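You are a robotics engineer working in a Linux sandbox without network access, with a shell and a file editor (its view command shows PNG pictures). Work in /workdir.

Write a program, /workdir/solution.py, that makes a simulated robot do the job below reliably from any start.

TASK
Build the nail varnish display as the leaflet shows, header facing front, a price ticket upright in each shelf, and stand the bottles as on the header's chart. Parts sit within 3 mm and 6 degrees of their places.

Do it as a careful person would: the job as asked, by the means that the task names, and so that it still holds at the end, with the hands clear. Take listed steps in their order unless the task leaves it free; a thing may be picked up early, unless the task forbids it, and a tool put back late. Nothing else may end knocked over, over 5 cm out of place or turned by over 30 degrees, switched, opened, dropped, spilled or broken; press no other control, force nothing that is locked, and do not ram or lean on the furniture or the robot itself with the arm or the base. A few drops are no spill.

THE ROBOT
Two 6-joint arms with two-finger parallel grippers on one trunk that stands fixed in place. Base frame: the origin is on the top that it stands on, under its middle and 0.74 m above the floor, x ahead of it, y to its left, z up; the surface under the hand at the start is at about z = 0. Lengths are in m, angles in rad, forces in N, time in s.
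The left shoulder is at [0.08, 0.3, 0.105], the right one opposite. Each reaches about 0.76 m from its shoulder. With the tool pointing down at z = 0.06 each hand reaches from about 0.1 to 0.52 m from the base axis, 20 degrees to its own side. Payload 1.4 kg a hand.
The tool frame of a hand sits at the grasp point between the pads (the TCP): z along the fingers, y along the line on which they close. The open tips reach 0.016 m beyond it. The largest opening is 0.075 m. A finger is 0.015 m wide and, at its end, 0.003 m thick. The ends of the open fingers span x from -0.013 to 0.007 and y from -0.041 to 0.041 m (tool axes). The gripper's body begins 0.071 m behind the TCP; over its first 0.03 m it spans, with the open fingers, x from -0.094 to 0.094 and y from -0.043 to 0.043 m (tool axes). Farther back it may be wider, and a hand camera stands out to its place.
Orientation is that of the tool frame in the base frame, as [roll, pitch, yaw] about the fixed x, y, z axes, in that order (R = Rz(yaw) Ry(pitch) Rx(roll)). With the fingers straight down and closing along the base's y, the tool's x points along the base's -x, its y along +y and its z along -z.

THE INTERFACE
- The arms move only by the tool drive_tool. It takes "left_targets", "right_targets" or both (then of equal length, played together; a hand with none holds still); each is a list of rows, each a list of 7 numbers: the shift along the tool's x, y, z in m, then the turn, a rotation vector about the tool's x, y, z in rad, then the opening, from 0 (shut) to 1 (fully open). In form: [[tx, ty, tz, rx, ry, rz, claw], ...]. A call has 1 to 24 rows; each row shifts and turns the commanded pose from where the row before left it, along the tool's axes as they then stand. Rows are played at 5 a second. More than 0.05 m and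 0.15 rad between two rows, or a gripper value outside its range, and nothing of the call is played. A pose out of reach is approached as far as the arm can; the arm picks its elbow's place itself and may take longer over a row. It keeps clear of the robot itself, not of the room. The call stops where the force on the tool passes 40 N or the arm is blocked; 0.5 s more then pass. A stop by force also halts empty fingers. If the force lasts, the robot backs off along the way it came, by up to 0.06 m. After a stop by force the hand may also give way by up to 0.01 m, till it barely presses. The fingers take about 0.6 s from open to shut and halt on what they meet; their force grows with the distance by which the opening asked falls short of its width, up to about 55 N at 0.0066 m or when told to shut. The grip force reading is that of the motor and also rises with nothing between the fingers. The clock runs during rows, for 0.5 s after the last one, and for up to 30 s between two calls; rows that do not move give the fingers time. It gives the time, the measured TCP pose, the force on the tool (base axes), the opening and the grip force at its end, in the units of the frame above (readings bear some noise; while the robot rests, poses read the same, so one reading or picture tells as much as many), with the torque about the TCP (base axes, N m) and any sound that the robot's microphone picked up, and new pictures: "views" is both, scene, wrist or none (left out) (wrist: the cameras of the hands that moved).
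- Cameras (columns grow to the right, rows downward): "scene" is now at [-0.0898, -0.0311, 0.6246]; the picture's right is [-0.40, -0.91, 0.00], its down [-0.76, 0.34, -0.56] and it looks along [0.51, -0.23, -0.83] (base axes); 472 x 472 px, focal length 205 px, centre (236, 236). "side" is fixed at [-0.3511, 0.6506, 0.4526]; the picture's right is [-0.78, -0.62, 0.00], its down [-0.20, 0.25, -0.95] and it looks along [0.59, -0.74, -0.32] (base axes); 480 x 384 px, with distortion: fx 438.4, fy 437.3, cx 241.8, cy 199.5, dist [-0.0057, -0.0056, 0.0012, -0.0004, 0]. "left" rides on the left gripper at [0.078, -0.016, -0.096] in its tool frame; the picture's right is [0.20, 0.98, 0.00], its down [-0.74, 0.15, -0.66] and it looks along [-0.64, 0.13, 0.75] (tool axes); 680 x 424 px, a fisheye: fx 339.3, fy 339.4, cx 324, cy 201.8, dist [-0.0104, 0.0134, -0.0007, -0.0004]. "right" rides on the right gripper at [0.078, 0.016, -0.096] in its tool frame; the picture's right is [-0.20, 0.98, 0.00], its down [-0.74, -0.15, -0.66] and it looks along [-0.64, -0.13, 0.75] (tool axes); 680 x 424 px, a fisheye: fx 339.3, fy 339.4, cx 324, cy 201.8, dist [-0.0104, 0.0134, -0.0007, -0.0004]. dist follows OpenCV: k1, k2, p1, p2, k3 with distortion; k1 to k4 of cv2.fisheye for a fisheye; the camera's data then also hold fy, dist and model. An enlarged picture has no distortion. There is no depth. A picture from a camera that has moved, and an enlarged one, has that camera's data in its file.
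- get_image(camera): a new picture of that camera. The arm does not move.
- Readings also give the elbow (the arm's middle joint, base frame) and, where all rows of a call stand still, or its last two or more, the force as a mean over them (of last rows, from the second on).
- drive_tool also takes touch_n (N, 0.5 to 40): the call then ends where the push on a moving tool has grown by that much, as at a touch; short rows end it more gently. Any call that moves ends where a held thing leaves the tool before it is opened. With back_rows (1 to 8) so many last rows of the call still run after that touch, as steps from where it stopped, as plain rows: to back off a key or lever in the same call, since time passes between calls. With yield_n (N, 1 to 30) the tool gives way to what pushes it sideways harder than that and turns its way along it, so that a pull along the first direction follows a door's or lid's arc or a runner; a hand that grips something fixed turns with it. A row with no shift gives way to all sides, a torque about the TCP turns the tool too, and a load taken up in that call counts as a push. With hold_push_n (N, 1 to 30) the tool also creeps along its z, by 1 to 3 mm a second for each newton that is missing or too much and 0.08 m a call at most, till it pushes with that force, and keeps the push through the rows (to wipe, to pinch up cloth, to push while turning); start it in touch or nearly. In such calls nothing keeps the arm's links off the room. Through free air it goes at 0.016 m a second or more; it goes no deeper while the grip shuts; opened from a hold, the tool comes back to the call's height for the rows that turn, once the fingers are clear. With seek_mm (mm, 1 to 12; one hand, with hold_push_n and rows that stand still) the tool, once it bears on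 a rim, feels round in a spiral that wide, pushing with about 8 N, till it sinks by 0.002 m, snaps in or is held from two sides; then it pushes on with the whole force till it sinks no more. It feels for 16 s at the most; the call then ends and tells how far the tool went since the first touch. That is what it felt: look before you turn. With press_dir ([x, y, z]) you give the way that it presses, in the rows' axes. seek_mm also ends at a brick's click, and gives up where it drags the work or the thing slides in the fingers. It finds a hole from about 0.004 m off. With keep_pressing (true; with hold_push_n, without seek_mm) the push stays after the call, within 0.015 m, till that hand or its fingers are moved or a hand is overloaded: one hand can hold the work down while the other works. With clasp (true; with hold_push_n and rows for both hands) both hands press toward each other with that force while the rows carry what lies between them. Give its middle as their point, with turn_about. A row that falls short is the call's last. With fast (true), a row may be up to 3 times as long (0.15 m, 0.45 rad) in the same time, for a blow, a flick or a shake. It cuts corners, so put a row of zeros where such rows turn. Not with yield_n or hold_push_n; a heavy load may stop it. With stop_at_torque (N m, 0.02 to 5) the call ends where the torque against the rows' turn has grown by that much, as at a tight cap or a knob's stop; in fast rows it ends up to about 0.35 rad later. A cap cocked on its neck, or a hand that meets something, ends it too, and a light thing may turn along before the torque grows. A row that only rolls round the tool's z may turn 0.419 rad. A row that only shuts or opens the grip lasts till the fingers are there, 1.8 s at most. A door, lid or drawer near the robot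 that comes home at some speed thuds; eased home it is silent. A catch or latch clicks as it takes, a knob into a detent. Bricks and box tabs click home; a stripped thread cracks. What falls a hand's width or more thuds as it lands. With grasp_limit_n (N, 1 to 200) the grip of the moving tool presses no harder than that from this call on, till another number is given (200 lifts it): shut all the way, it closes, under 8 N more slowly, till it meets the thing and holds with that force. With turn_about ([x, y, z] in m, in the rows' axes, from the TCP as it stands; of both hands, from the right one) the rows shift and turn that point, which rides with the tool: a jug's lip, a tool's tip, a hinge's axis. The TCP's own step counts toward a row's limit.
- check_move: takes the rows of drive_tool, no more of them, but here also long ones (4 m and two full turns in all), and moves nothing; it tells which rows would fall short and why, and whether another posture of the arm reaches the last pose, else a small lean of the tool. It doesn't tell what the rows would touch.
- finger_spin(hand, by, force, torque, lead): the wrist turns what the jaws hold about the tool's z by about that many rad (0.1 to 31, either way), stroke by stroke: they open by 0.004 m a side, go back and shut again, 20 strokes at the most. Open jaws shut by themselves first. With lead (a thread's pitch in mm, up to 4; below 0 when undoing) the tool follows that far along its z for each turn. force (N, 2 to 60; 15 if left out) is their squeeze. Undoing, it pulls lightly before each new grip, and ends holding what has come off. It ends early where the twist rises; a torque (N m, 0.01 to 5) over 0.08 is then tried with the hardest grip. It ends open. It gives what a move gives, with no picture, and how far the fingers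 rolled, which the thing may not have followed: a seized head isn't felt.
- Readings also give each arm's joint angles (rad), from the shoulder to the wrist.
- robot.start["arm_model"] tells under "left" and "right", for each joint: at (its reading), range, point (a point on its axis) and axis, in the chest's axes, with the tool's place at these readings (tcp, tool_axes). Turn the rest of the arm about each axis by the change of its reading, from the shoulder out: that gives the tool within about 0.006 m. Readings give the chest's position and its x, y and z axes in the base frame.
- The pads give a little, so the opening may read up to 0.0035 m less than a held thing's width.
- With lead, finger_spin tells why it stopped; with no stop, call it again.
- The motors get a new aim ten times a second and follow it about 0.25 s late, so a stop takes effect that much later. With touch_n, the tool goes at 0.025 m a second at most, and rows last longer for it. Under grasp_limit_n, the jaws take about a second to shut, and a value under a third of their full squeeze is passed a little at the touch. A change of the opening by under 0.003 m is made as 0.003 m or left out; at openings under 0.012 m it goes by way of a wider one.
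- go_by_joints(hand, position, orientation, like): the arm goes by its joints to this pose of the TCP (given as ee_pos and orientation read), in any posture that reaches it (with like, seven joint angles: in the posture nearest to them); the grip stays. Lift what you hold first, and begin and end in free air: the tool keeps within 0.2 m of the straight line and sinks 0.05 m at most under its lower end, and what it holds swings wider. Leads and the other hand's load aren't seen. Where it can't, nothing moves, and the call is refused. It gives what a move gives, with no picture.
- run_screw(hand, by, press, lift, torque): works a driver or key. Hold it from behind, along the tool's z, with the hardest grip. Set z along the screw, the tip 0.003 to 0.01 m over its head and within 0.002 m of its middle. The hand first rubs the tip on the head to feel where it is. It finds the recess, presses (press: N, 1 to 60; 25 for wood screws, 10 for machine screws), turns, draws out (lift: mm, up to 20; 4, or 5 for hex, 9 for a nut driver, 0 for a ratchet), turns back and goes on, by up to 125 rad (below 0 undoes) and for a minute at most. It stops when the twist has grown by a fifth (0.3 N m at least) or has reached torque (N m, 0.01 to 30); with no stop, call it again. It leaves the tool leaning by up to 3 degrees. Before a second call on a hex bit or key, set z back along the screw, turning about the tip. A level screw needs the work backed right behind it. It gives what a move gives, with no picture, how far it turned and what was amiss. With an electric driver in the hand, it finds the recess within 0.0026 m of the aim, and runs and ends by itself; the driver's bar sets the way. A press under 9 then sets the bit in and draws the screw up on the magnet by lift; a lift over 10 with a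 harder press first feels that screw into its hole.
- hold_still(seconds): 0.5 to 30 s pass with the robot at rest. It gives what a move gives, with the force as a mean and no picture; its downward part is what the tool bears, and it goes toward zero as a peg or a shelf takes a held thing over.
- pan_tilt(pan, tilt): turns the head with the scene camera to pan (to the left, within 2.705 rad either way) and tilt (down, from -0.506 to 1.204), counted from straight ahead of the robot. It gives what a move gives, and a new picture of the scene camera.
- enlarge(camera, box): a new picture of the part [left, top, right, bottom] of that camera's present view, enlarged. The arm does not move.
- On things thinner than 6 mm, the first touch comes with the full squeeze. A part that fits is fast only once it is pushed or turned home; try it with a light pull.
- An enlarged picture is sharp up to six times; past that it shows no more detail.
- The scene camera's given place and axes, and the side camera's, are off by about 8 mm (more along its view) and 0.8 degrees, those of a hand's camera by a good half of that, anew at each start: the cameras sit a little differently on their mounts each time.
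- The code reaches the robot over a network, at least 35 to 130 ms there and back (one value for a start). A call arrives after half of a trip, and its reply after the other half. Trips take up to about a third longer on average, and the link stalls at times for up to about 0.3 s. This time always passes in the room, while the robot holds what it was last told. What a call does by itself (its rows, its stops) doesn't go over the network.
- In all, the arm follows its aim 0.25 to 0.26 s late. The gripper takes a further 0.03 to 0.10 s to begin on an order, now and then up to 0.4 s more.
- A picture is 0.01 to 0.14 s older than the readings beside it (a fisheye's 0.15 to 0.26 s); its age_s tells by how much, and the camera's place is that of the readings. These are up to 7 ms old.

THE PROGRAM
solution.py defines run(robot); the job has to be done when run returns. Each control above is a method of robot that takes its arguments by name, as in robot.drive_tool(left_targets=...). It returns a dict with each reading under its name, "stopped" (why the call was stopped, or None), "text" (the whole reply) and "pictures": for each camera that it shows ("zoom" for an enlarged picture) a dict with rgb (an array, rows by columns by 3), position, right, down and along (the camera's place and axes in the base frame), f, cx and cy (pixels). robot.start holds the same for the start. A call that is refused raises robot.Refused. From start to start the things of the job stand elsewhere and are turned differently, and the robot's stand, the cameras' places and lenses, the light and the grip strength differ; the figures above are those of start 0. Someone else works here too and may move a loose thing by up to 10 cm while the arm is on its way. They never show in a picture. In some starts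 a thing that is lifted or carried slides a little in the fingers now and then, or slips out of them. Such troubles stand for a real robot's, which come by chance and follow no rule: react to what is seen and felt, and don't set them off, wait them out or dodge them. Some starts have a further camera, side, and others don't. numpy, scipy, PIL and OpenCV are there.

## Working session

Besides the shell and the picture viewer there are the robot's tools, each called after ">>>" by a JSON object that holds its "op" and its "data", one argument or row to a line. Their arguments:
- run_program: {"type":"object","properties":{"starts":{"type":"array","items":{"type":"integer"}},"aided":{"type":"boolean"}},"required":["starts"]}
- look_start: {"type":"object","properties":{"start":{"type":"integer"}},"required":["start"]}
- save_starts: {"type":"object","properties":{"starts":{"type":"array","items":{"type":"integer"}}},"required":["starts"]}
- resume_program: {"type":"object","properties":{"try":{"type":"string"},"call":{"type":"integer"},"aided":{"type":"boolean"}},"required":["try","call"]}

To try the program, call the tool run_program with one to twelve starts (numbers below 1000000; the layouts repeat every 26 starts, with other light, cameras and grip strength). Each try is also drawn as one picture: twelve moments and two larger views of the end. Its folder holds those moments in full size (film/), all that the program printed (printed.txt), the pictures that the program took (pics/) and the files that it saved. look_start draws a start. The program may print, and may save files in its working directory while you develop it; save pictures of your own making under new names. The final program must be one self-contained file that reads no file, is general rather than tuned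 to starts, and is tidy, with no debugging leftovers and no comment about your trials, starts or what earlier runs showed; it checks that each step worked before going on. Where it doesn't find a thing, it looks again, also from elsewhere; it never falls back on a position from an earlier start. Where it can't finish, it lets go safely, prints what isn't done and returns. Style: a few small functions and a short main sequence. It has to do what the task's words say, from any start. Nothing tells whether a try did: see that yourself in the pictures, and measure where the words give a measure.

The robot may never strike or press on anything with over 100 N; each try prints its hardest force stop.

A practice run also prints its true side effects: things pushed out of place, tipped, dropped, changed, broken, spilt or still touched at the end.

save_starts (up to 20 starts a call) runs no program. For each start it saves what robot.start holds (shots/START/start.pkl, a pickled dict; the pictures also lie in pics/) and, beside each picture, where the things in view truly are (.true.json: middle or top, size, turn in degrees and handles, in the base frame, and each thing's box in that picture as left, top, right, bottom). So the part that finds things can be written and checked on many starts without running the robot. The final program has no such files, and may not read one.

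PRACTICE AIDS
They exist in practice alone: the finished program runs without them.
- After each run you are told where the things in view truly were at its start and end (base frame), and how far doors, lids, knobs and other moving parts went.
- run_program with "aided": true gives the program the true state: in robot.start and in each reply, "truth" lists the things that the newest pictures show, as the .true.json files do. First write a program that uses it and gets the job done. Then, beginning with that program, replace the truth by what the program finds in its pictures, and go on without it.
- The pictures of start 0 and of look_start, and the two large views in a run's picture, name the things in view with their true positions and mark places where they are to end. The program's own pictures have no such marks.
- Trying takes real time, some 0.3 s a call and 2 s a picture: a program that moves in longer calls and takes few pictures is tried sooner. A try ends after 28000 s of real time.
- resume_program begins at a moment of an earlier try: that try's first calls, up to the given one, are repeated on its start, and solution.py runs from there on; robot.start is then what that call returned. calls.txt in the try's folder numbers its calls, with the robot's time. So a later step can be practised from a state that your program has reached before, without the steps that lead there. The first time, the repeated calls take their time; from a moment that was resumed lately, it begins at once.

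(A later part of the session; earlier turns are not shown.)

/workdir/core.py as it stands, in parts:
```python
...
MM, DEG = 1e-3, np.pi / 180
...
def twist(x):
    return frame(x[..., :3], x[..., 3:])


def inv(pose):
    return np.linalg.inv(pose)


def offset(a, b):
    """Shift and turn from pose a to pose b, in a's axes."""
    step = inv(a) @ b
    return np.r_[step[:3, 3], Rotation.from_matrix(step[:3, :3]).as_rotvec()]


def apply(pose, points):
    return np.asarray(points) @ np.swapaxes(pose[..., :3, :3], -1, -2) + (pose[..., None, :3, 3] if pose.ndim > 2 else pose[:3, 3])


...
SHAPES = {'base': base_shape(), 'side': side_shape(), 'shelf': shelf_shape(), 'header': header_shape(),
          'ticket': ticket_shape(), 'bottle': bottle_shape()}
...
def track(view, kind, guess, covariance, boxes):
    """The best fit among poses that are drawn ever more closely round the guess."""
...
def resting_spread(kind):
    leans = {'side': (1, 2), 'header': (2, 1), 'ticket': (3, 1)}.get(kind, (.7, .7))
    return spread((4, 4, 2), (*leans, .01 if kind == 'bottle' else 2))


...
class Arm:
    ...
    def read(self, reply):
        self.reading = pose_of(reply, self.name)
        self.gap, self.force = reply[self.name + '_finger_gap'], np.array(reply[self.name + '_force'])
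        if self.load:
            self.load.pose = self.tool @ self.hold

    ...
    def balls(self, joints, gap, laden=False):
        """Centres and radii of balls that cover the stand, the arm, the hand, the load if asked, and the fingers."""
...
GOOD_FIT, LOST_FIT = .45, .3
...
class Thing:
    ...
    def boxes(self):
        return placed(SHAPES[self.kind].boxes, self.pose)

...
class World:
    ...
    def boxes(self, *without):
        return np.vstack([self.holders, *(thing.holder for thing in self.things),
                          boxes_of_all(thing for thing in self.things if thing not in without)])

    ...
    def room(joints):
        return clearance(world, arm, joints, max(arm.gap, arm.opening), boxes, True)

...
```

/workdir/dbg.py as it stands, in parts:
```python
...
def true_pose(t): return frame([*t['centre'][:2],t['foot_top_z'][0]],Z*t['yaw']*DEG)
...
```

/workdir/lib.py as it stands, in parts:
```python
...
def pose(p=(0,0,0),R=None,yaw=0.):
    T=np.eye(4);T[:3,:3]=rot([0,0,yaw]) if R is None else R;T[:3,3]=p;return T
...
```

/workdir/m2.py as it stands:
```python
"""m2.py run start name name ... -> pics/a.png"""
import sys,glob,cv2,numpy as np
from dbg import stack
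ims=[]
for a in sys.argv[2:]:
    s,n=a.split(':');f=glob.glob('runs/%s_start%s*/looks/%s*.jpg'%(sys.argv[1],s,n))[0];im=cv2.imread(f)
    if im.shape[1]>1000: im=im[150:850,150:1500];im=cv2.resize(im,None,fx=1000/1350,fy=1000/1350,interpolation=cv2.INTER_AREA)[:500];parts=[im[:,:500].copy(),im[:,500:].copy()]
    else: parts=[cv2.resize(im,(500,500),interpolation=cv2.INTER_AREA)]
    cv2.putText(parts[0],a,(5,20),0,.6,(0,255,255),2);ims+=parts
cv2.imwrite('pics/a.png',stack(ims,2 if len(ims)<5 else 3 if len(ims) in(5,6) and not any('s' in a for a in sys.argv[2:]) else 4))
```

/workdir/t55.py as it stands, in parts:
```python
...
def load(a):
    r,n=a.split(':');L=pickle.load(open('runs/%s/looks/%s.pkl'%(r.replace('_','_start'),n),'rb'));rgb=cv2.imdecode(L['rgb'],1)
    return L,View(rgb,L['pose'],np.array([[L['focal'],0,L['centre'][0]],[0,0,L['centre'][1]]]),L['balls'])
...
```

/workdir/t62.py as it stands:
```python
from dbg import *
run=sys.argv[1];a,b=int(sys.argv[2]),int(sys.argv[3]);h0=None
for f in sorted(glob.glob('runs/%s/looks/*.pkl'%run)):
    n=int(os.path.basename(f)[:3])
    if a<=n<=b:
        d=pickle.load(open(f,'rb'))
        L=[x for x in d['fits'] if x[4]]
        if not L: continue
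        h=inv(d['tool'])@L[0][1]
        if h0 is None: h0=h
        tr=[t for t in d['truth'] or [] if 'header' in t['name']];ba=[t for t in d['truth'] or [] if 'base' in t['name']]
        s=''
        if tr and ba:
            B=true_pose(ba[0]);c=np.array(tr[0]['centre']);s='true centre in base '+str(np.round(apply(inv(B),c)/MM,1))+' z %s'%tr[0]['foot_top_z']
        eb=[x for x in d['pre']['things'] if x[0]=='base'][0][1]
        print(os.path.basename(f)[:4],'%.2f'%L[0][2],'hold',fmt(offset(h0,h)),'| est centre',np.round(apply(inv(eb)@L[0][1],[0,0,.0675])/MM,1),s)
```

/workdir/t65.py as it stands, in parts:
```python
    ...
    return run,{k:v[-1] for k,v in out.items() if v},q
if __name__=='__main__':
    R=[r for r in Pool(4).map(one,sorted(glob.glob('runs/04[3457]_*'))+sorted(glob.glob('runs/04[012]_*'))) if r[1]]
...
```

View /workdir/pics/a.png

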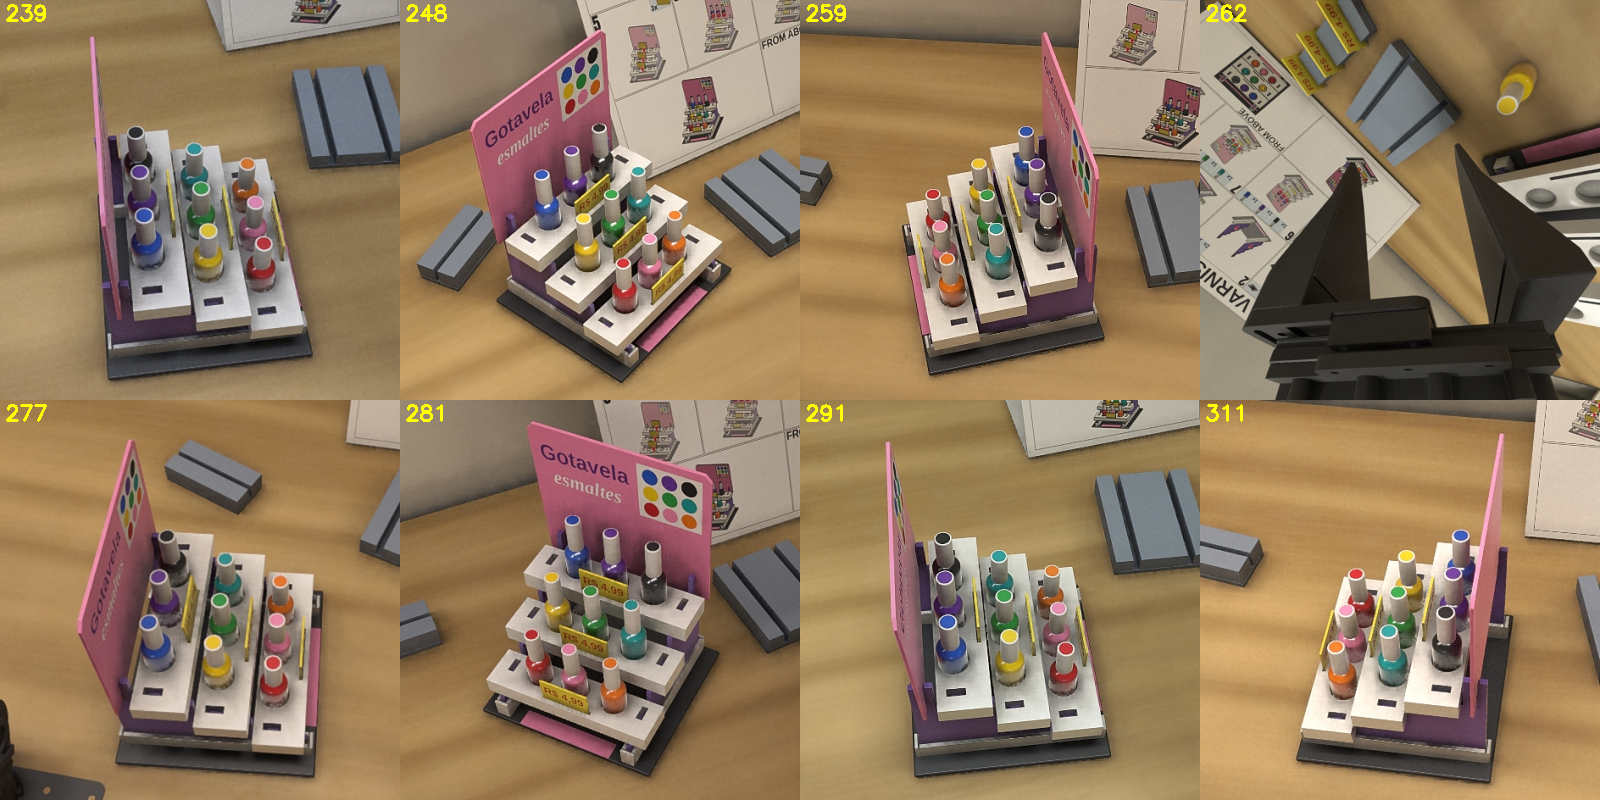

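```bash
cd /workdir; awk '/MOVE header/{p=1} /c9[0-9][0-9] /{p=0} p' runs/048_start262/log.txt | cut -c11-170 | head -110
```

```text
c512 MOVE header 0 left 1.6 (392 28 5 y-94) -> (319 -130 90 y-14) pad(0 0 115) w3 tilt 50
c521 look 075 left ba:0.59/0.56 he:0.63/0.72 
c532 look 076 left ba:0.60/0.51 he*:0.64/0.47 si0:0.77/0.42 
c534 glance 077g ba:0.00/0.00 he*:0.80/0.89 si1:0.00/0.00 si0:0.00/0.00 base 0.0 0.0 0.0 0.0 0.0 -0.0 | load 1.1 -0.6 -14.9 -1.0 -1.9 -0.4 | -0.0 0.0
c534   gap 2.2 hold -0.0 0.0 -0.0 -0.0 0.0 0.0
c537 look 078 left ba:0.66/0.45 he*:0.38/0.44 
c539 glance 079g ba:0.00/0.00 he*:0.79/0.93 base 0.0 0.0 0.0 0.0 0.0 -0.0 | load -0.0 1.5 -1.5 -0.2 0.0 0.2 | 
c546 look 080 left ba:0.63/0.42 he*:0.37/0.45 
c548 glance 081g ba:0.00/0.00 he*:0.79/0.92 base 0.0 0.0 0.0 0.0 0.0 0.0 | load -0.9 0.4 -0.8 -0.1 0.1 0.2 | 
c552    peck goal 12 0.1 -1.6 11.4 -0.3 0.1 -0.1 aside [0. 0.] way 0
c554    peck goal 4 -1.7 -2.1 3.1 -0.4 0.2 0.1 aside [0. 0.] way 0
c556    peck goal -3 1.3 0.3 0.7 0.3 -0.4 -0.1 aside [0. 0.] way 0
c556   lower 0.7 calls 11
c557 look 082 left ba:0.59/0.55 he*:0.31/0.44 
c559 glance 083g ba:0.00/0.00 he*:0.79/0.81 base 0.0 0.0 0.0 0.0 0.0 -0.0 | load 0.9 -0.8 -0.7 -0.1 0.1 0.1 | 
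c566 look 084 left ba:0.66/0.49 he:0.75/0.72 
c566   placed -0.4 -0.4 0.6 -3.4 0.4 -1.9
c566 MOVE header 0 left 1.1 (392 28 7 y-96) -> (318 -130 90 y-14) pad(0 0 115) w3 tilt 50
c571 look 085 left ba:0.61/0.48 he:0.65/0.70 
c582 look 086 left ba:0.61/0.46 he*:0.58/0.47 si1:0.49/0.09 si0:0.77/0.39 
c584 glance 087g ba:0.00/0.00 he*:0.76/0.94 si1:0.00/0.00 si0:0.00/0.00 base 0.0 0.0 0.0 0.0 0.0 0.0 | load -3.6 0.1 -14.2 -0.6 -2.0 -0.6 | -0.0 0.0
c584   gap 1.9 hold -0.0 0.0 0.0 -0.0 0.0 0.0
c587 look 088 left ba:0.65/0.42 he*:0.56/0.47 
c589 glance 089g ba:0.00/0.00 he*:0.75/0.93 base 0.0 0.0 0.0 0.0 0.0 -0.0 | load 4.2 0.2 -14.5 -0.9 -1.6 -0.7 | 
c596 look 090 left ba:0.66/0.39 he*:0.56/0.45 
c598 glance 091g ba:0.00/0.00 he*:0.74/0.94 base 0.0 0.0 0.0 0.0 0.0 -0.0 | load 5.7 -0.3 -15.3 -0.9 -2.0 -0.2 | 
c602    peck goal 12 -0.8 -3.5 12.0 -0.5 0.0 0.1 aside [0. 0.] way 0
c604    peck goal 4 -0.6 -3.7 4.4 -0.3 0.1 -0.2 aside [0. 0.] way 0
c606    peck goal -3 0.5 -1.3 0.6 0.4 -0.2 -0.0 aside [0. 0.] way 0
c606   lower 0.6 calls 11
c607 look 092 left ba:0.60/0.49 he*:0.54/0.44 
c609 glance 093g ba:0.00/0.00 he*:0.80/0.78 base 0.0 0.0 0.0 0.0 0.0 0.0 | load 5.3 -1.3 -15.2 -1.0 -1.9 -0.2 | 
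c616 look 094 left ba:0.62/0.46 he:0.75/0.59 
c616   placed -0.2 -3.6 -0.4 1.8 -0.1 0.5
c616 MOVE header 0 left 1.0 (388 29 6 y-95) -> (318 -130 90 y-14) pad(0 0 115) w3 tilt 50
c621 look 095 left ba:0.63/0.49 he:0.62/0.69 
c632 look 096 left ba:0.62/0.51 he*:0.57/0.48 si0:0.73/0.40 
c634 glance 097g ba:0.00/0.00 he*:0.83/0.86 si1:0.00/0.00 si0:0.00/0.00 base -0.0 -0.0 0.0 0.0 0.0 0.0 | load -0.8 -1.4 -16.1 -1.0 -2.7 0.4 | -0.0 -0.0
c634   gap 2.2 hold 0.0 -0.0 0.0 -0.0 0.0 -0.0
c637 look 098 left ba:0.66/0.38 he*:0.55/0.43 
c639 glance 099g ba:0.00/0.00 he*:0.74/0.93 base 0.0 0.0 0.0 0.0 0.0 -0.0 | load 5.4 -0.5 -15.2 -1.1 -2.1 -0.2 | 
c644 look 100 left ba:0.64/0.40 he*:0.54/0.42 
c646 glance 101g ba:0.00/0.00 he*:0.78/0.89 base -0.0 0.0 0.0 0.0 0.0 0.0 | load 5.3 -0.3 -15.0 -1.0 -1.8 -0.4 | 
c650    peck goal 12 -0.6 -1.7 9.2 -0.5 0.3 -0.1 aside [0. 0.] way 0
c652    peck goal 4 1.1 -1.2 3.9 -0.1 0.1 -0.1 aside [0. 0.] way 0
c654    peck goal -3 2.5 -0.0 2.8 0.3 -0.6 0.1 aside [0. 0.] way 0
c655 look 102 left ba:0.59/0.49 he*:0.38/0.48 
c657 glance 103g ba:0.00/0.00 he*:0.80/0.82 base 0.0 0.0 0.0 0.0 0.0 -0.0 | load 0.2 0.4 -2.0 -0.0 0.1 0.3 | 
c657    peck goal -3 3.3 -0.1 1.3 0.2 -0.6 0.4 aside [0. 0.] way 0
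c661   lower -2.9 calls 18
c662 look 104 left ba:0.61/0.49 he*:0.47/0.45 
c664 glance 105g ba:0.00/0.00 he*:0.81/0.82 base 0.0 0.0 0.0 0.0 0.0 0.0 | load -6.4 -1.1 -15.9 -0.8 -4.9 0.1 | 
c671 look 106 left ba:0.60/0.45 he:0.67/0.58 
c671   placed -4.7 -5.8 -0.0 2.7 -0.1 0.7
c671 MOVE header 0 left 1.0 (383 34 6 y-95) -> (318 -130 90 y-14) pad(0 0 115) w3 tilt 50
c676 look 107 left ba:0.61/0.51 he:0.57/0.77 
c687 look 108 left ba:0.62/0.48 he*:0.56/0.50 si0:0.56/0.41 
c689 glance 109g ba:0.00/0.00 he*:0.81/0.86 si1:0.00/0.00 si0:0.00/0.00 base 0.0 0.0 0.0 0.0 0.0 -0.0 | load -2.4 -1.1 -15.5 -1.0 -2.0 -0.3 | 0.0 0.0
c689   gap 2.2 hold -0.0 0.0 0.0 -0.0 0.0 0.0
c692 look 110 left ba:0.66/0.40 he*:0.33/0.53 
c694 glance 111g ba:0.00/0.00 he*:0.78/0.93 base 0.0 0.0 0.0 0.0 0.0 0.0 | load -0.6 2.0 -1.1 -0.0 -0.0 -0.1 | 
c701 look 112 left ba:0.63/0.38 he*:0.56/0.45 
c703 glance 113g ba:0.00/0.00 he*:0.79/0.90 base 0.0 0.0 0.0 0.0 0.0 -0.0 | load 5.8 -0.1 -15.4 -0.9 -2.0 -0.0 | 
c707    peck goal 12 -1.1 -2.0 10.9 -0.3 0.1 -0.1 aside [0. 0.] way 0
c709    peck goal 4 0.3 -0.7 5.6 -0.0 -0.1 -0.1 aside [0. 0.] way 0
c711    peck goal -3 2.4 1.7 2.6 0.7 -0.7 -0.2 aside [0. 0.] way 0
c712 look 114 left ba:0.58/0.49 he*:0.49/0.45 
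c714 glance 115g ba:0.00/0.00 he*:0.82/0.80 base 0.0 0.0 0.0 0.0 0.0 0.0 | load -9.6 -0.3 -15.4 -0.7 -3.6 -0.4 | 
c714    peck goal -3 2.9 1.3 1.9 0.5 -0.5 0.0 aside [0. 0.] way 0
c718   lower 0.1 calls 18
c719 look 116 left ba:0.60/0.49 he*:0.54/0.43 
c721 glance 117g ba:0.00/0.00 he*:0.81/0.78 base -0.0 -0.0 0.0 0.0 0.0 0.0 | load 2.6 0.5 -15.3 -0.5 -1.0 -1.0 | 
c728 look 118 left ba:0.63/0.45 he:0.62/0.71 
c728   placed -3.4 -1.6 0.5 0.0 0.5 0.7
c728 MOVE header 0 left 1.1 (382 38 7 y-94) -> (318 -130 90 y-14) pad(0 0 115) w3 tilt 50
c733 look 119 left ba:0.61/0.47 he:0.63/0.69 
c746 look 120 left ba:0.61/0.46 he*:0.60/0.49 si0:0.73/0.40 
c748 glance 121g ba:0.00/0.00 he*:0.77/0.93 si1:0.00/0.00 si0:0.00/0.00 base 0.0 -0.0 0.0 0.0 0.0 0.0 | load -0.3 -0.6 -15.5 -0.9 -2.2 0.0 | -0.0 0.0
c748   gap 1.9 hold 0.0 -0.0 0.0 -0.0 -0.0 -0.0
c751 look 122 left ba:0.65/0.37 he*:0.52/0.49 
c753 glance 123g ba:0.00/0.00 he*:0.77/0.94 base 0.0 0.0 0.0 0.0 0.0 0.0 | load -9.6 0.5 -15.3 -0.6 -4.0 -0.3 | 
c758 look 124 left ba:0.65/0.38 he*:0.47/0.42 
c760 glance 125g ba:0.00/0.00 he*:0.79/0.87 base 0.0 0.0 0.0 0.0 0.0 -0.0 | load 4.1 0.7 -16.9 -0.4 -1.4 -0.4 | 
c764    peck goal 12 -1.6 -2.3 11.3 -0.3 0.1 0.0 aside [0. 0.] way 0
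c766    peck goal 4 -0.2 -1.3 7.6 -0.2 -0.0 0.0 aside [0. 0.] way 0
c767 look 126 left ba:0.60/0.46 he*:0.52/0.47 
c769 glance 127g ba:0.00/0.00 he*:0.75/0.85 base 0.0 0.0 0.0 0.0 0.0 0.0 | load 6.1 -0.1 -15.5 -0.7 -2.0 -0.2 | 
c769    peck goal 4 -0.6 -1.8 8.1 -0.2 -0.0 0.4 aside [0. 0.] way 0
c775    peck goal -3 -2.2 -1.2 -3.5 -0.2 0.4 0.2 aside [0. 0.] way 0
c775   lower -3.5 calls 18
c776 look 128 left ba:0.60/0.49 he*:0.57/0.44 
c778 glance 129g ba:0.00/0.00 he*:0.78/0.82 base 0.0 0.0 0.0 0.0 0.0 -0.0 | load 3.9 -0.4 -15.5 -0.8 -1.3 -0.6 | 
c785 look 130 left ba:0.62/0.46 he:0.75/0.61 
c785   placed -0.6 -2.8 -0.0 3.0 0.1 0.2
c785 MOVE header 0 left 1.0 (379 38 6 y-94) -> (318 -130 90 y-14) pad(0 0 115) w3 tilt 50
c790 look 131 left ba:0.62/0.50 he:0.63/0.69 
c801 look 132 left ba:0.63/0.46 he*:0.56/0.48 si0:0.63/0.41 
c803 glance 133g ba:0.00/0.00 he*:0.83/0.86 si1:0.00/0.00 si0:0.00/0.00 base 0.0 0.0 0.0 0.0 0.0 -0.0 | load -1.2 -1.2 -16.3 -0.9 -2.7 0.4 | 0.0 -0.0
c803   gap 2.2 hold -0.0 0.0 -0.0 -0.0 -0.0 0.0
c806 look 134 left ba:0.66/0.38 he*:0.52/0.48 
c808 glance 135g ba:0.00/0.00 he*:0.79/0.91 base 0.0 0.0 0.0 0.0 0.0 0.0 | load -10.5 0.8 -15.6 -0.6 -3.7 -0.5 | 
c815 look 136 left ba:0.63/0.39 he*:0.46/0.44 
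c817 glance 137g ba:0.00/0.00 he*:0.77/0.93 base 0.0 -0.0 0.0 0.0 0.0 -0.0 | load 8.6 0.1 -17.3 -0.6 -3.1 0.9 | 
c821    peck goal 12 0.0 -1.8 11.8 -0.2 0.1 -0.1 aside [0. 0.] way 0
c823    peck goal 4 -0.5 -2.2 4.3 -0.4 0.1 -0.1 aside [0. 0.] way 0
c825    peck goal -3 0.9 -2.9 0.4 -0.0 -0.2 -0.2 aside [0. 0.] way 0
c825   lower 0.4 calls 11
c826 look 138 left ba:0.59/0.46 he*:0.34/0.48 
c828 glance 139g ba:0.00/0.00 he*:0.81/0.87 base 0.0 0.0 0.0 0.0 0.0 0.0 | load 0.1 -0.2 -0.7 -0.2 0.1 0.3 | 
c835 look 140 left ba:0.59/0.48 he:0.69/0.58 
```

```bash
cd /workdir; grep "scene error\|  *err \|SITE\|survey" runs/048_start262/log.txt | cut -c6-220 | head; python3 t62.py 048_start262 75 81; python3 m2.py 048 262:075 262:076 262:077g 262:078 262:001s; awk '/c835 look 140/{p=1} p' runs/048_start262/log.txt | grep -v "look\|glance" | cut -c11-150 | head -14
```

```text
  17 c19 survey missing ['shelf', 'bottle']
 252 c148 err ba(-16,-5) si(-16,-6) si(-17,-6) sh(-16,-4) sh(-16,-4) sh(-18,-7) he(-18,-8) ti(-16,-9) ti(-16,-7) ti(-64,6) bo(-18,-9) bo(-18,-5) bo(-20,-4) bo(-19,-6) bo(-17,-4) bo(-18,-9)
 252 c148 scene error -1.7 -2.5 5.7 -1.1 -0.3 0.2
 252 c148 SITE (315 -195 0 y-14)
 490 c286 SITE (303 -197 0 y-14)
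1359 c896 survey missing ['header']
1590 c1013 err ba(-8,15) si(-67,164) si(-66,220) sh(196,-102) sh(47,-130) sh(-213,-4) ti(-17,-7) ti(-14,-7) ti(-62,6) bo(-18,-7) bo(-18,-4) bo(-20,-6) bo(-19,-5) bo(-18,-4) bo(-19,-6)
1590 c1013 scene error -0.8 -0.2 8.5 -0.6 -1.5 0.0
1597 c1026 survey missing ['header']
1826 c1137 err ba(-8,15) si(-67,164) si(-66,220) sh(196,-104) sh(47,-132) sh(-213,-6) ti(-22,-6) ti(-15,-8) ti(-63,5) bo(-19,-7) bo(-18,-4) bo(-20,-6) bo(-18,-6) bo(-18,-4) bo(-20,-6)
076. 0.64 hold -0.0 0.0 -0.0 -0.0 0.0 -0.0 | est centre [ 37.1 240.8 110.9] true centre in base [ 38.6 241.9 111. ] z [0.044, 0.179]
077g 0.80 hold 1.1 -0.6 -14.9 -1.0 -1.9 -0.4 | est centre [ 37.4 242.   95.9] true centre in base [ 38.6 241.9 111. ] z [0.044, 0.179]
078. 0.38 hold 16.2 0.8 -11.1 0.0 -8.3 0.1 | est centre [ 33.7 232.7 108.9] true centre in base [ 33.  239.6 121. ] z [0.051, 0.192]
079g 0.79 hold 1.1 0.8 -16.5 -1.2 -1.9 -0.2 | est centre [ 33.8 240.7 104.5] true centre in base [ 33.  239.6 121. ] z [0.051, 0.192]
080. 0.37 hold 19.3 0.6 -11.3 -0.1 -9.4 0.0 | est centre [ 35.1 230.6 118.9] true centre in base [ 33.2 238.6 132. ] z [0.062, 0.202]
081g 0.79 hold 0.3 1.2 -17.3 -1.3 -1.8 -0.0 | est centre [ 35.4 240.9 114.1] true centre in base [ 33.2 238.6 132. ] z [0.062, 0.202]
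c835   placed 0.8 -5.9 0.2 3.3 0.0 1.3
c835 MOVE header 0 left 1.0 (373 38 6 y-92) -> (318 -130 90 y-14) pad(0 0 115) w3 tilt 50
c851   gap 1.9 hold 0.0 -0.0 0.0 0.0 -0.0 -0.0
c869    peck goal 12 0.8 -0.7 11.6 -0.3 0.0 -0.2 aside [0. 0.] way 0
c871    peck goal 4 -0.4 -1.0 3.8 -0.3 0.1 0.0 aside [0. 0.] way 0
c873    peck goal -3 1.9 1.3 1.2 0.4 -0.4 -0.1 aside [0. 0.] way 0
c873   lower 1.2 calls 11
c883   placed 3.0 0.7 0.9 0.4 -0.5 0.1
c896 survey missing ['header']
c1013 err ba(-8,15) si(-67,164) si(-66,220) sh(196,-102) sh(47,-130) sh(-213,-4) ti(-17,-7) ti(-14,-7) ti(-62,6) bo(-18,-7) bo(-18,-4) bo(-2
c1013 scene error -0.8 -0.2 8.5 -0.6 -1.5 0.0
c1013 TROUBLE in refresh not found: header
c1026 survey missing ['header']
c1137 err ba(-8,15) si(-67,164) si(-66,220) sh(196,-104) sh(47,-132) sh(-213,-6) ti(-22,-6) ti(-15,-8) ti(-63,5) bo(-19,-7) bo(-18,-4) bo(-2
```

View /workdir/pics/a.png

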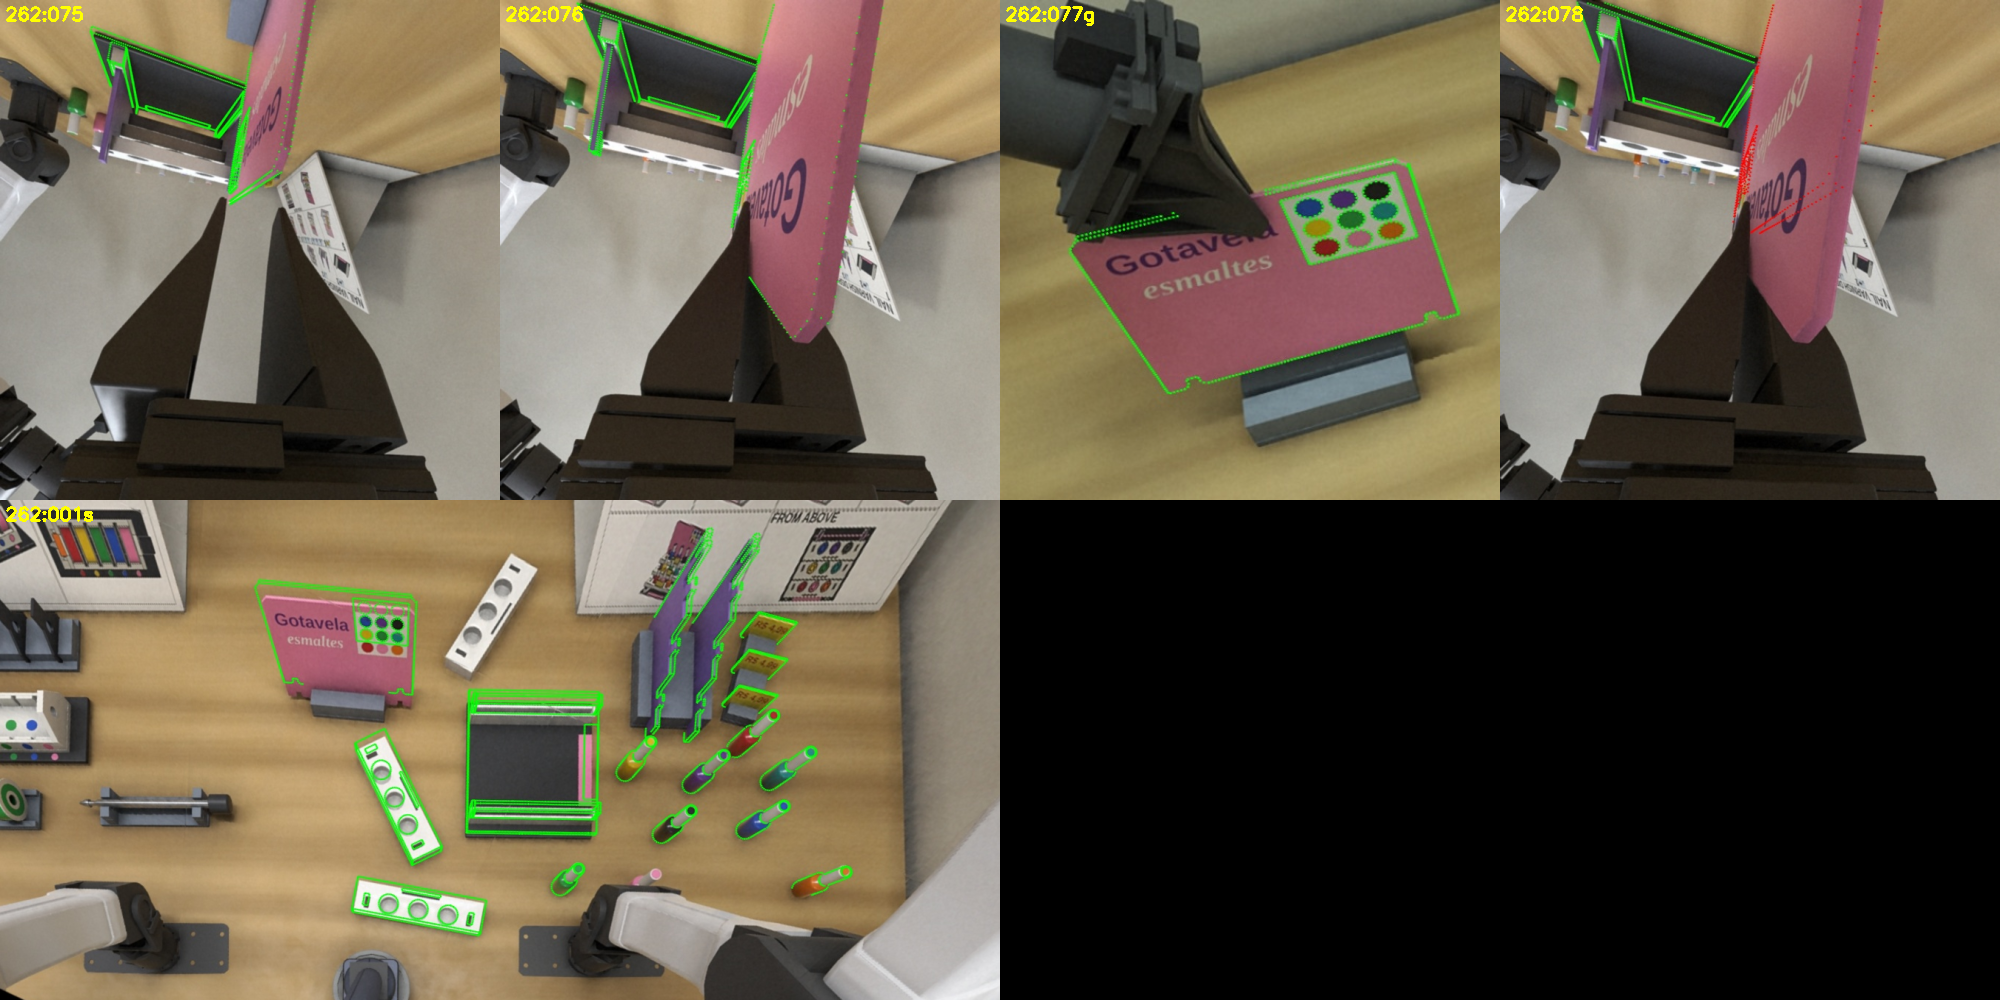

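```bash
cd /workdir; cat > t67.py <<'E'
from dbg import *
R=[]
for run in sorted(glob.glob('runs/04[0-8]_*')):
    rows={};B=None
    for f in sorted(glob.glob(run+'/looks/*.pkl')):
        d=pickle.load(open(f,'rb'))
        L=[k for k,x in enumerate(d['fits']) if x[4] and x[0]=='header']
        if not L: continue
        tr=[t for t in d['truth'] or [] if 'header' in t['name']];ba=[t for t in d['truth'] or [] if 'base' in t['name']]
        if ba: B=true_pose(ba[0])
        if 'plan' not in rows: rows['plan']=d['pre']['hold'];rows['wrist']=inv(d['tool'])@d['fits'][L[0]][1]
        if 'g.' in f and 'glance' not in rows: rows['glance']=inv(d['tool'])@d['fits'][L[0]][1];continue
        if 'glance' in rows and tr and B is not None and 'g.' not in f:
            eb=[x for x in d['pre']['things'] if x[0]=='base'][0][1]
            if np.linalg.norm(apply(inv(B),np.array(tr[0]['centre']))[:2]-[0,.07])>.03: break
            rows['mix']=rows['wrist']@twist(offset(rows['wrist'],rows['glance'])*[1,0,0,0,1,0])
            e={k:(apply(inv(eb)@d['tool']@h,[0,0,.0675])-apply(inv(B),np.array(tr[0]['centre'])))/MM for k,h in rows.items()}
            R.append(e);print(run[5:],' '.join('%s(%.0f,%.0f,%.0f)'%(k,*v) for k,v in e.items()));break
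for k in R[0]: print(k,np.sqrt(np.mean([r[k]**2 for r in R],0)))
E
python3 t67.py; grep -h "scene error" runs/04[5-8]*/log.txt | awk '{print $6,$7,$8,$9,$10,$11}' | sort -k3 -n | sed -n '1p;5p;20p;40p;60p;80p;$p'
```

```text
043_start218 plan(-2,-0,5) wrist(-1,-1,-2) glance(0,-1,-2) mix(0,-1,-2)
044_start215 plan(5,-1,-5) wrist(5,-1,-3) glance(0,-0,-2) mix(0,-1,-3)
044_start217 plan(5,0,-5) wrist(6,0,-1) glance(1,-1,1) mix(1,1,-1)
044_start219 plan(4,3,2) wrist(3,1,1) glance(-0,1,1) mix(-0,1,1)
044_start220 plan(3,1,-3) wrist(1,1,-1) glance(1,-0,3) mix(1,1,-1)
044_start223 plan(1,-1,-0) wrist(2,-1,-0) glance(-1,-1,0) mix(-1,-1,-0)
044_start224 plan(3,1,2) wrist(3,-1,2) glance(-0,0,-7) mix(-0,-1,2)
044_start225 plan(-0,2,-1) wrist(-1,2,-1) glance(-0,2,-4) mix(-0,2,-1)
045_start236 plan(5,-0,-3) wrist(3,0,-1) glance(-1,-1,-2) mix(-1,0,-1)
045_start240 plan(2,2,-6) wrist(-1,2,-6) glance(1,3,-12) mix(1,2,-6)
045_start242 plan(2,2,2) wrist(5,1,1) glance(2,4,2) mix(2,1,1)
045_start252 plan(-2,-0,1) wrist(0,1,1) glance(-1,-1,-1) mix(-1,1,1)
045_start253 plan(-1,-1,-0) wrist(2,-1,0) glance(-1,-1,2) mix(-2,-1,0)
045_start254 plan(-2,0,-2) wrist(0,1,-1) glance(0,2,-2) mix(0,1,-1)
045_start256 plan(3,0,-4) wrist(1,1,-2) glance(0,1,9) mix(0,1,-2)
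045_start257 plan(-3,0,-2) wrist(-0,-1,-1) glance(-1,0,6) mix(-1,-1,-1)
047_start238 plan(5,-4,1) wrist(6,-3,0) glance(-1,-2,5) mix(-1,-3,0)
047_start239 plan(2,-1,1) wrist(4,-1,-0) glance(-1,-1,2) mix(-2,-1,0)
047_start241 plan(4,-2,0) wrist(3,-2,-1) glance(1,-2,-0) mix(1,-2,-1)
047_start255 plan(3,1,-0) wrist(1,2,-7) glance(1,1,-1) mix(0,2,-7)
047_start259 plan(-2,4,-0) wrist(-1,3,-1) glance(1,3,-2) mix(1,3,-1)
047_start270 plan(-0,1,-6) wrist(1,1,-2) glance(3,1,-4) mix(3,1,-2)
047_start285 plan(-1,3,-5) wrist(-2,2,-0) glance(-2,1,0) mix(-2,2,-0)
048_start239 plan(-1,-0,4) wrist(-1,-0,-1) glance(-1,-0,2) mix(-1,-0,-1)
048_start248 plan(6,3,0) wrist(6,4,-0) glance(1,4,-6) mix(1,4,0)
048_start259 plan(1,2,-2) wrist(0,2,-1) glance(-0,1,-4) mix(-0,2,-1)
048_start277 plan(-1,3,0) wrist(-1,3,-1) glance(-1,2,1) mix(-1,3,-1)
048_start281 plan(-2,-1,-7) wrist(-3,-0,-1) glance(1,-1,10) mix(0,-0,-1)
048_start291 plan(-1,0,4) wrist(-0,0,0) glance(-2,0,-1) mix(-2,0,0)
048_start311 plan(0,3,2) wrist(0,2,-1) glance(2,1,-8) mix(2,2,-1)
plan [2.804 1.773 3.272]
wrist [2.806 1.577 2.029]
glance [1.204 1.694 4.609]
mix [1.198 1.581 2.052]
4.5 -0.3 -20.3 0.5 -0.1 -0.2
-0.8 -2.9 -6.7 -0.0 0.3 0.3
-1.8 3.5 1.7 -0.2 -0.3 -0.3
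0.4 -0.6 9.3 0.2 -0.6 -0.0
-2.4 0.3 16.9 0.5 0.7 -0.3
```

```bash
cd /workdir; cat > t68.py <<'E'
from dbg import *
from multiprocessing import Pool
def one(run):
    try:
        ws=sorted(glob.glob(run+'/w*.pkl'),key=lambda s:int(s.split('/w')[-1][:-4]))
        L=open(run+'/log.txt').read()
        if 'RESUME' in L or L[:L.index('MOVE header')].count('scene error')>1: return
        w=pickle.load(open(ws[0],'rb'))
    except Exception as e: return
    view=w.room.view;view.image=view.image.astype(np.float32);view.maps={};p0=view.pose.copy()
    for it in range(2):
        given=view.pose;pairs=[]
        for t in w.things:
            f=track(view,t.kind,t.pose,resting_spread(t.kind)*2,w.boxes(t))
            if f.quality>GOOD_FIT: pairs.append([apply(p,SHAPES[t.kind].balls[[0,-1],:3]) for p in (t.pose,f.pose)])
        points,pixels=np.vstack([p[0] for p in pairs]),view.pixels(np.vstack([p[1] for p in pairs]))
        def misses(e):
            view.pose=given@twist(e);return np.r_[(view.pixels(points)-pixels).ravel()/2,e/np.repeat([15*MM,DEG],3)]
        r=least_squares(misses,np.zeros(6),loss='soft_l1');view.pose=given@twist(r.x)
    ch=view.pose@inv(p0)
    for f in sorted(glob.glob(run+'/looks/*g.pkl'))[:1]:
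        d=pickle.load(open(f,'rb'));h=[x for x in d['fits'] if x[4]]
        if not h or [x for x in d['fits'] if x[0]=='base'][0][2]>.45: return
        before=d['tool']@d['pre']['hold']
        return run[5:],len(pairs),np.std(r.fun[:-6])*2,offset(before,h[0][1])[:3]/MM,offset(before,ch@h[0][1])[:3]/MM
if __name__=='__main__':
    R=[r for r in Pool(2).map(one,sorted(glob.glob('runs/04[4-8]_*'))) if r]
    for r in R: print(r[0],r[1],'%.1f'%r[2],np.round(r[3]),np.round(r[4]))
    print(np.sqrt(np.mean([r[3]**2 for r in R],0)),np.sqrt(np.mean([r[4]**2 for r in R],0)))
E
time python3 t68.py
```

```text
044_start219 19 1.9 [-3. -0.  0.] [-2.  0.  1.]
044_start220 19 1.5 [ 1. -1.  4.] [ 1. -1. -1.]
044_start224 19 1.2 [-3. -0. -9.] [-3. -1. -0.]
044_start225 19 1.3 [ 2.  0. -3.] [ 2. -0. -3.]
045_start236 19 1.4 [-4.  0. -1.] [-4.  1. -3.]
045_start240 19 0.7 [ 6.  2. -6.] [6. 1. 8.]
045_start252 19 1.1 [ 2. -0. -2.] [ 2. -0. -5.]
045_start253 19 1.7 [-4.  0.  2.] [-3.  1. -4.]
045_start254 19 1.7 [ 1.  1. -1.] [ 1.  1. -1.]
045_start256 18 1.1 [-1.  1. 11.] [-1. -1. -2.]
047_start238 19 0.8 [-7.  1.  5.] [-5.  2. -2.]
047_start239 19 1.6 [-5. -1.  2.] [-5. -1.  2.]
048_start239 19 2.1 [-1. -1.  3.] [0. 0. 3.]
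048_start262 18 1.6 [  1.  -1. -15.] [-0. -1.  1.]
048_start281 19 1.7 [ 5. -0. 11.] [ 5.  1. -2.]
048_start291 19 1.9 [-2. -1. -2.] [-1. -0.  2.]
048_start311 19 1.5 [ 3. -2. -7.] [ 3. -2.  0.]
[3.438 0.946 6.498] [3.21  0.952 2.946]
real	0m52.206s
user	1m33.423s
sys	0m2.250s
```

```bash
cd /workdir; awk '/c835 look 140/{p=1} /c896/{p=0} p' runs/048_start262/log.txt | grep "look\|glance" | cut -c11-150; python3 m2.py 048 262:139g 262:143g 262:147g 262:149g 262:148 262:150
```

```text
c835 look 140 left ba:0.59/0.48 he:0.69/0.58 
c840 look 141 left ba:0.64/0.46 he:0.59/0.76 
c849 look 142 left ba:0.63/0.48 he*:0.56/0.51 si0:0.58/0.41 
c851 glance 143g ba:0.00/0.00 he*:0.75/0.89 si1:0.00/0.00 si0:0.00/0.00 base 0.0 0.0 0.0 0.0 0.0 -0.0 | load 2.8 -1.2 -15.2 -1.3 -1.0 -0.5 |
c854 look 144 left ba:0.65/0.42 he*:0.34/0.56 
c856 glance 145g ba:0.00/0.00 he*:0.78/0.94 base 0.0 0.0 0.0 0.0 0.0 -0.0 | load -0.2 2.0 -1.5 -0.0 0.0 0.1 | 
c863 look 146 left ba:0.63/0.42 he*:0.43/0.46 
c865 glance 147g ba:0.00/0.00 he*:0.78/0.93 base 0.0 -0.0 0.0 0.0 0.0 -0.0 | load 0.1 0.3 -0.3 -0.2 0.0 0.0 | 
c874 look 148 left ba:0.61/0.50 he*:0.42/0.45 
c876 glance 149g ba:0.00/0.00 he*:0.74/0.89 base 0.0 0.0 0.0 0.0 0.0 0.0 | load 0.4 -0.2 -0.7 0.1 0.1 0.1 | 
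c883 look 150 left ba:0.66/0.50 he:0.09/0.60 
```

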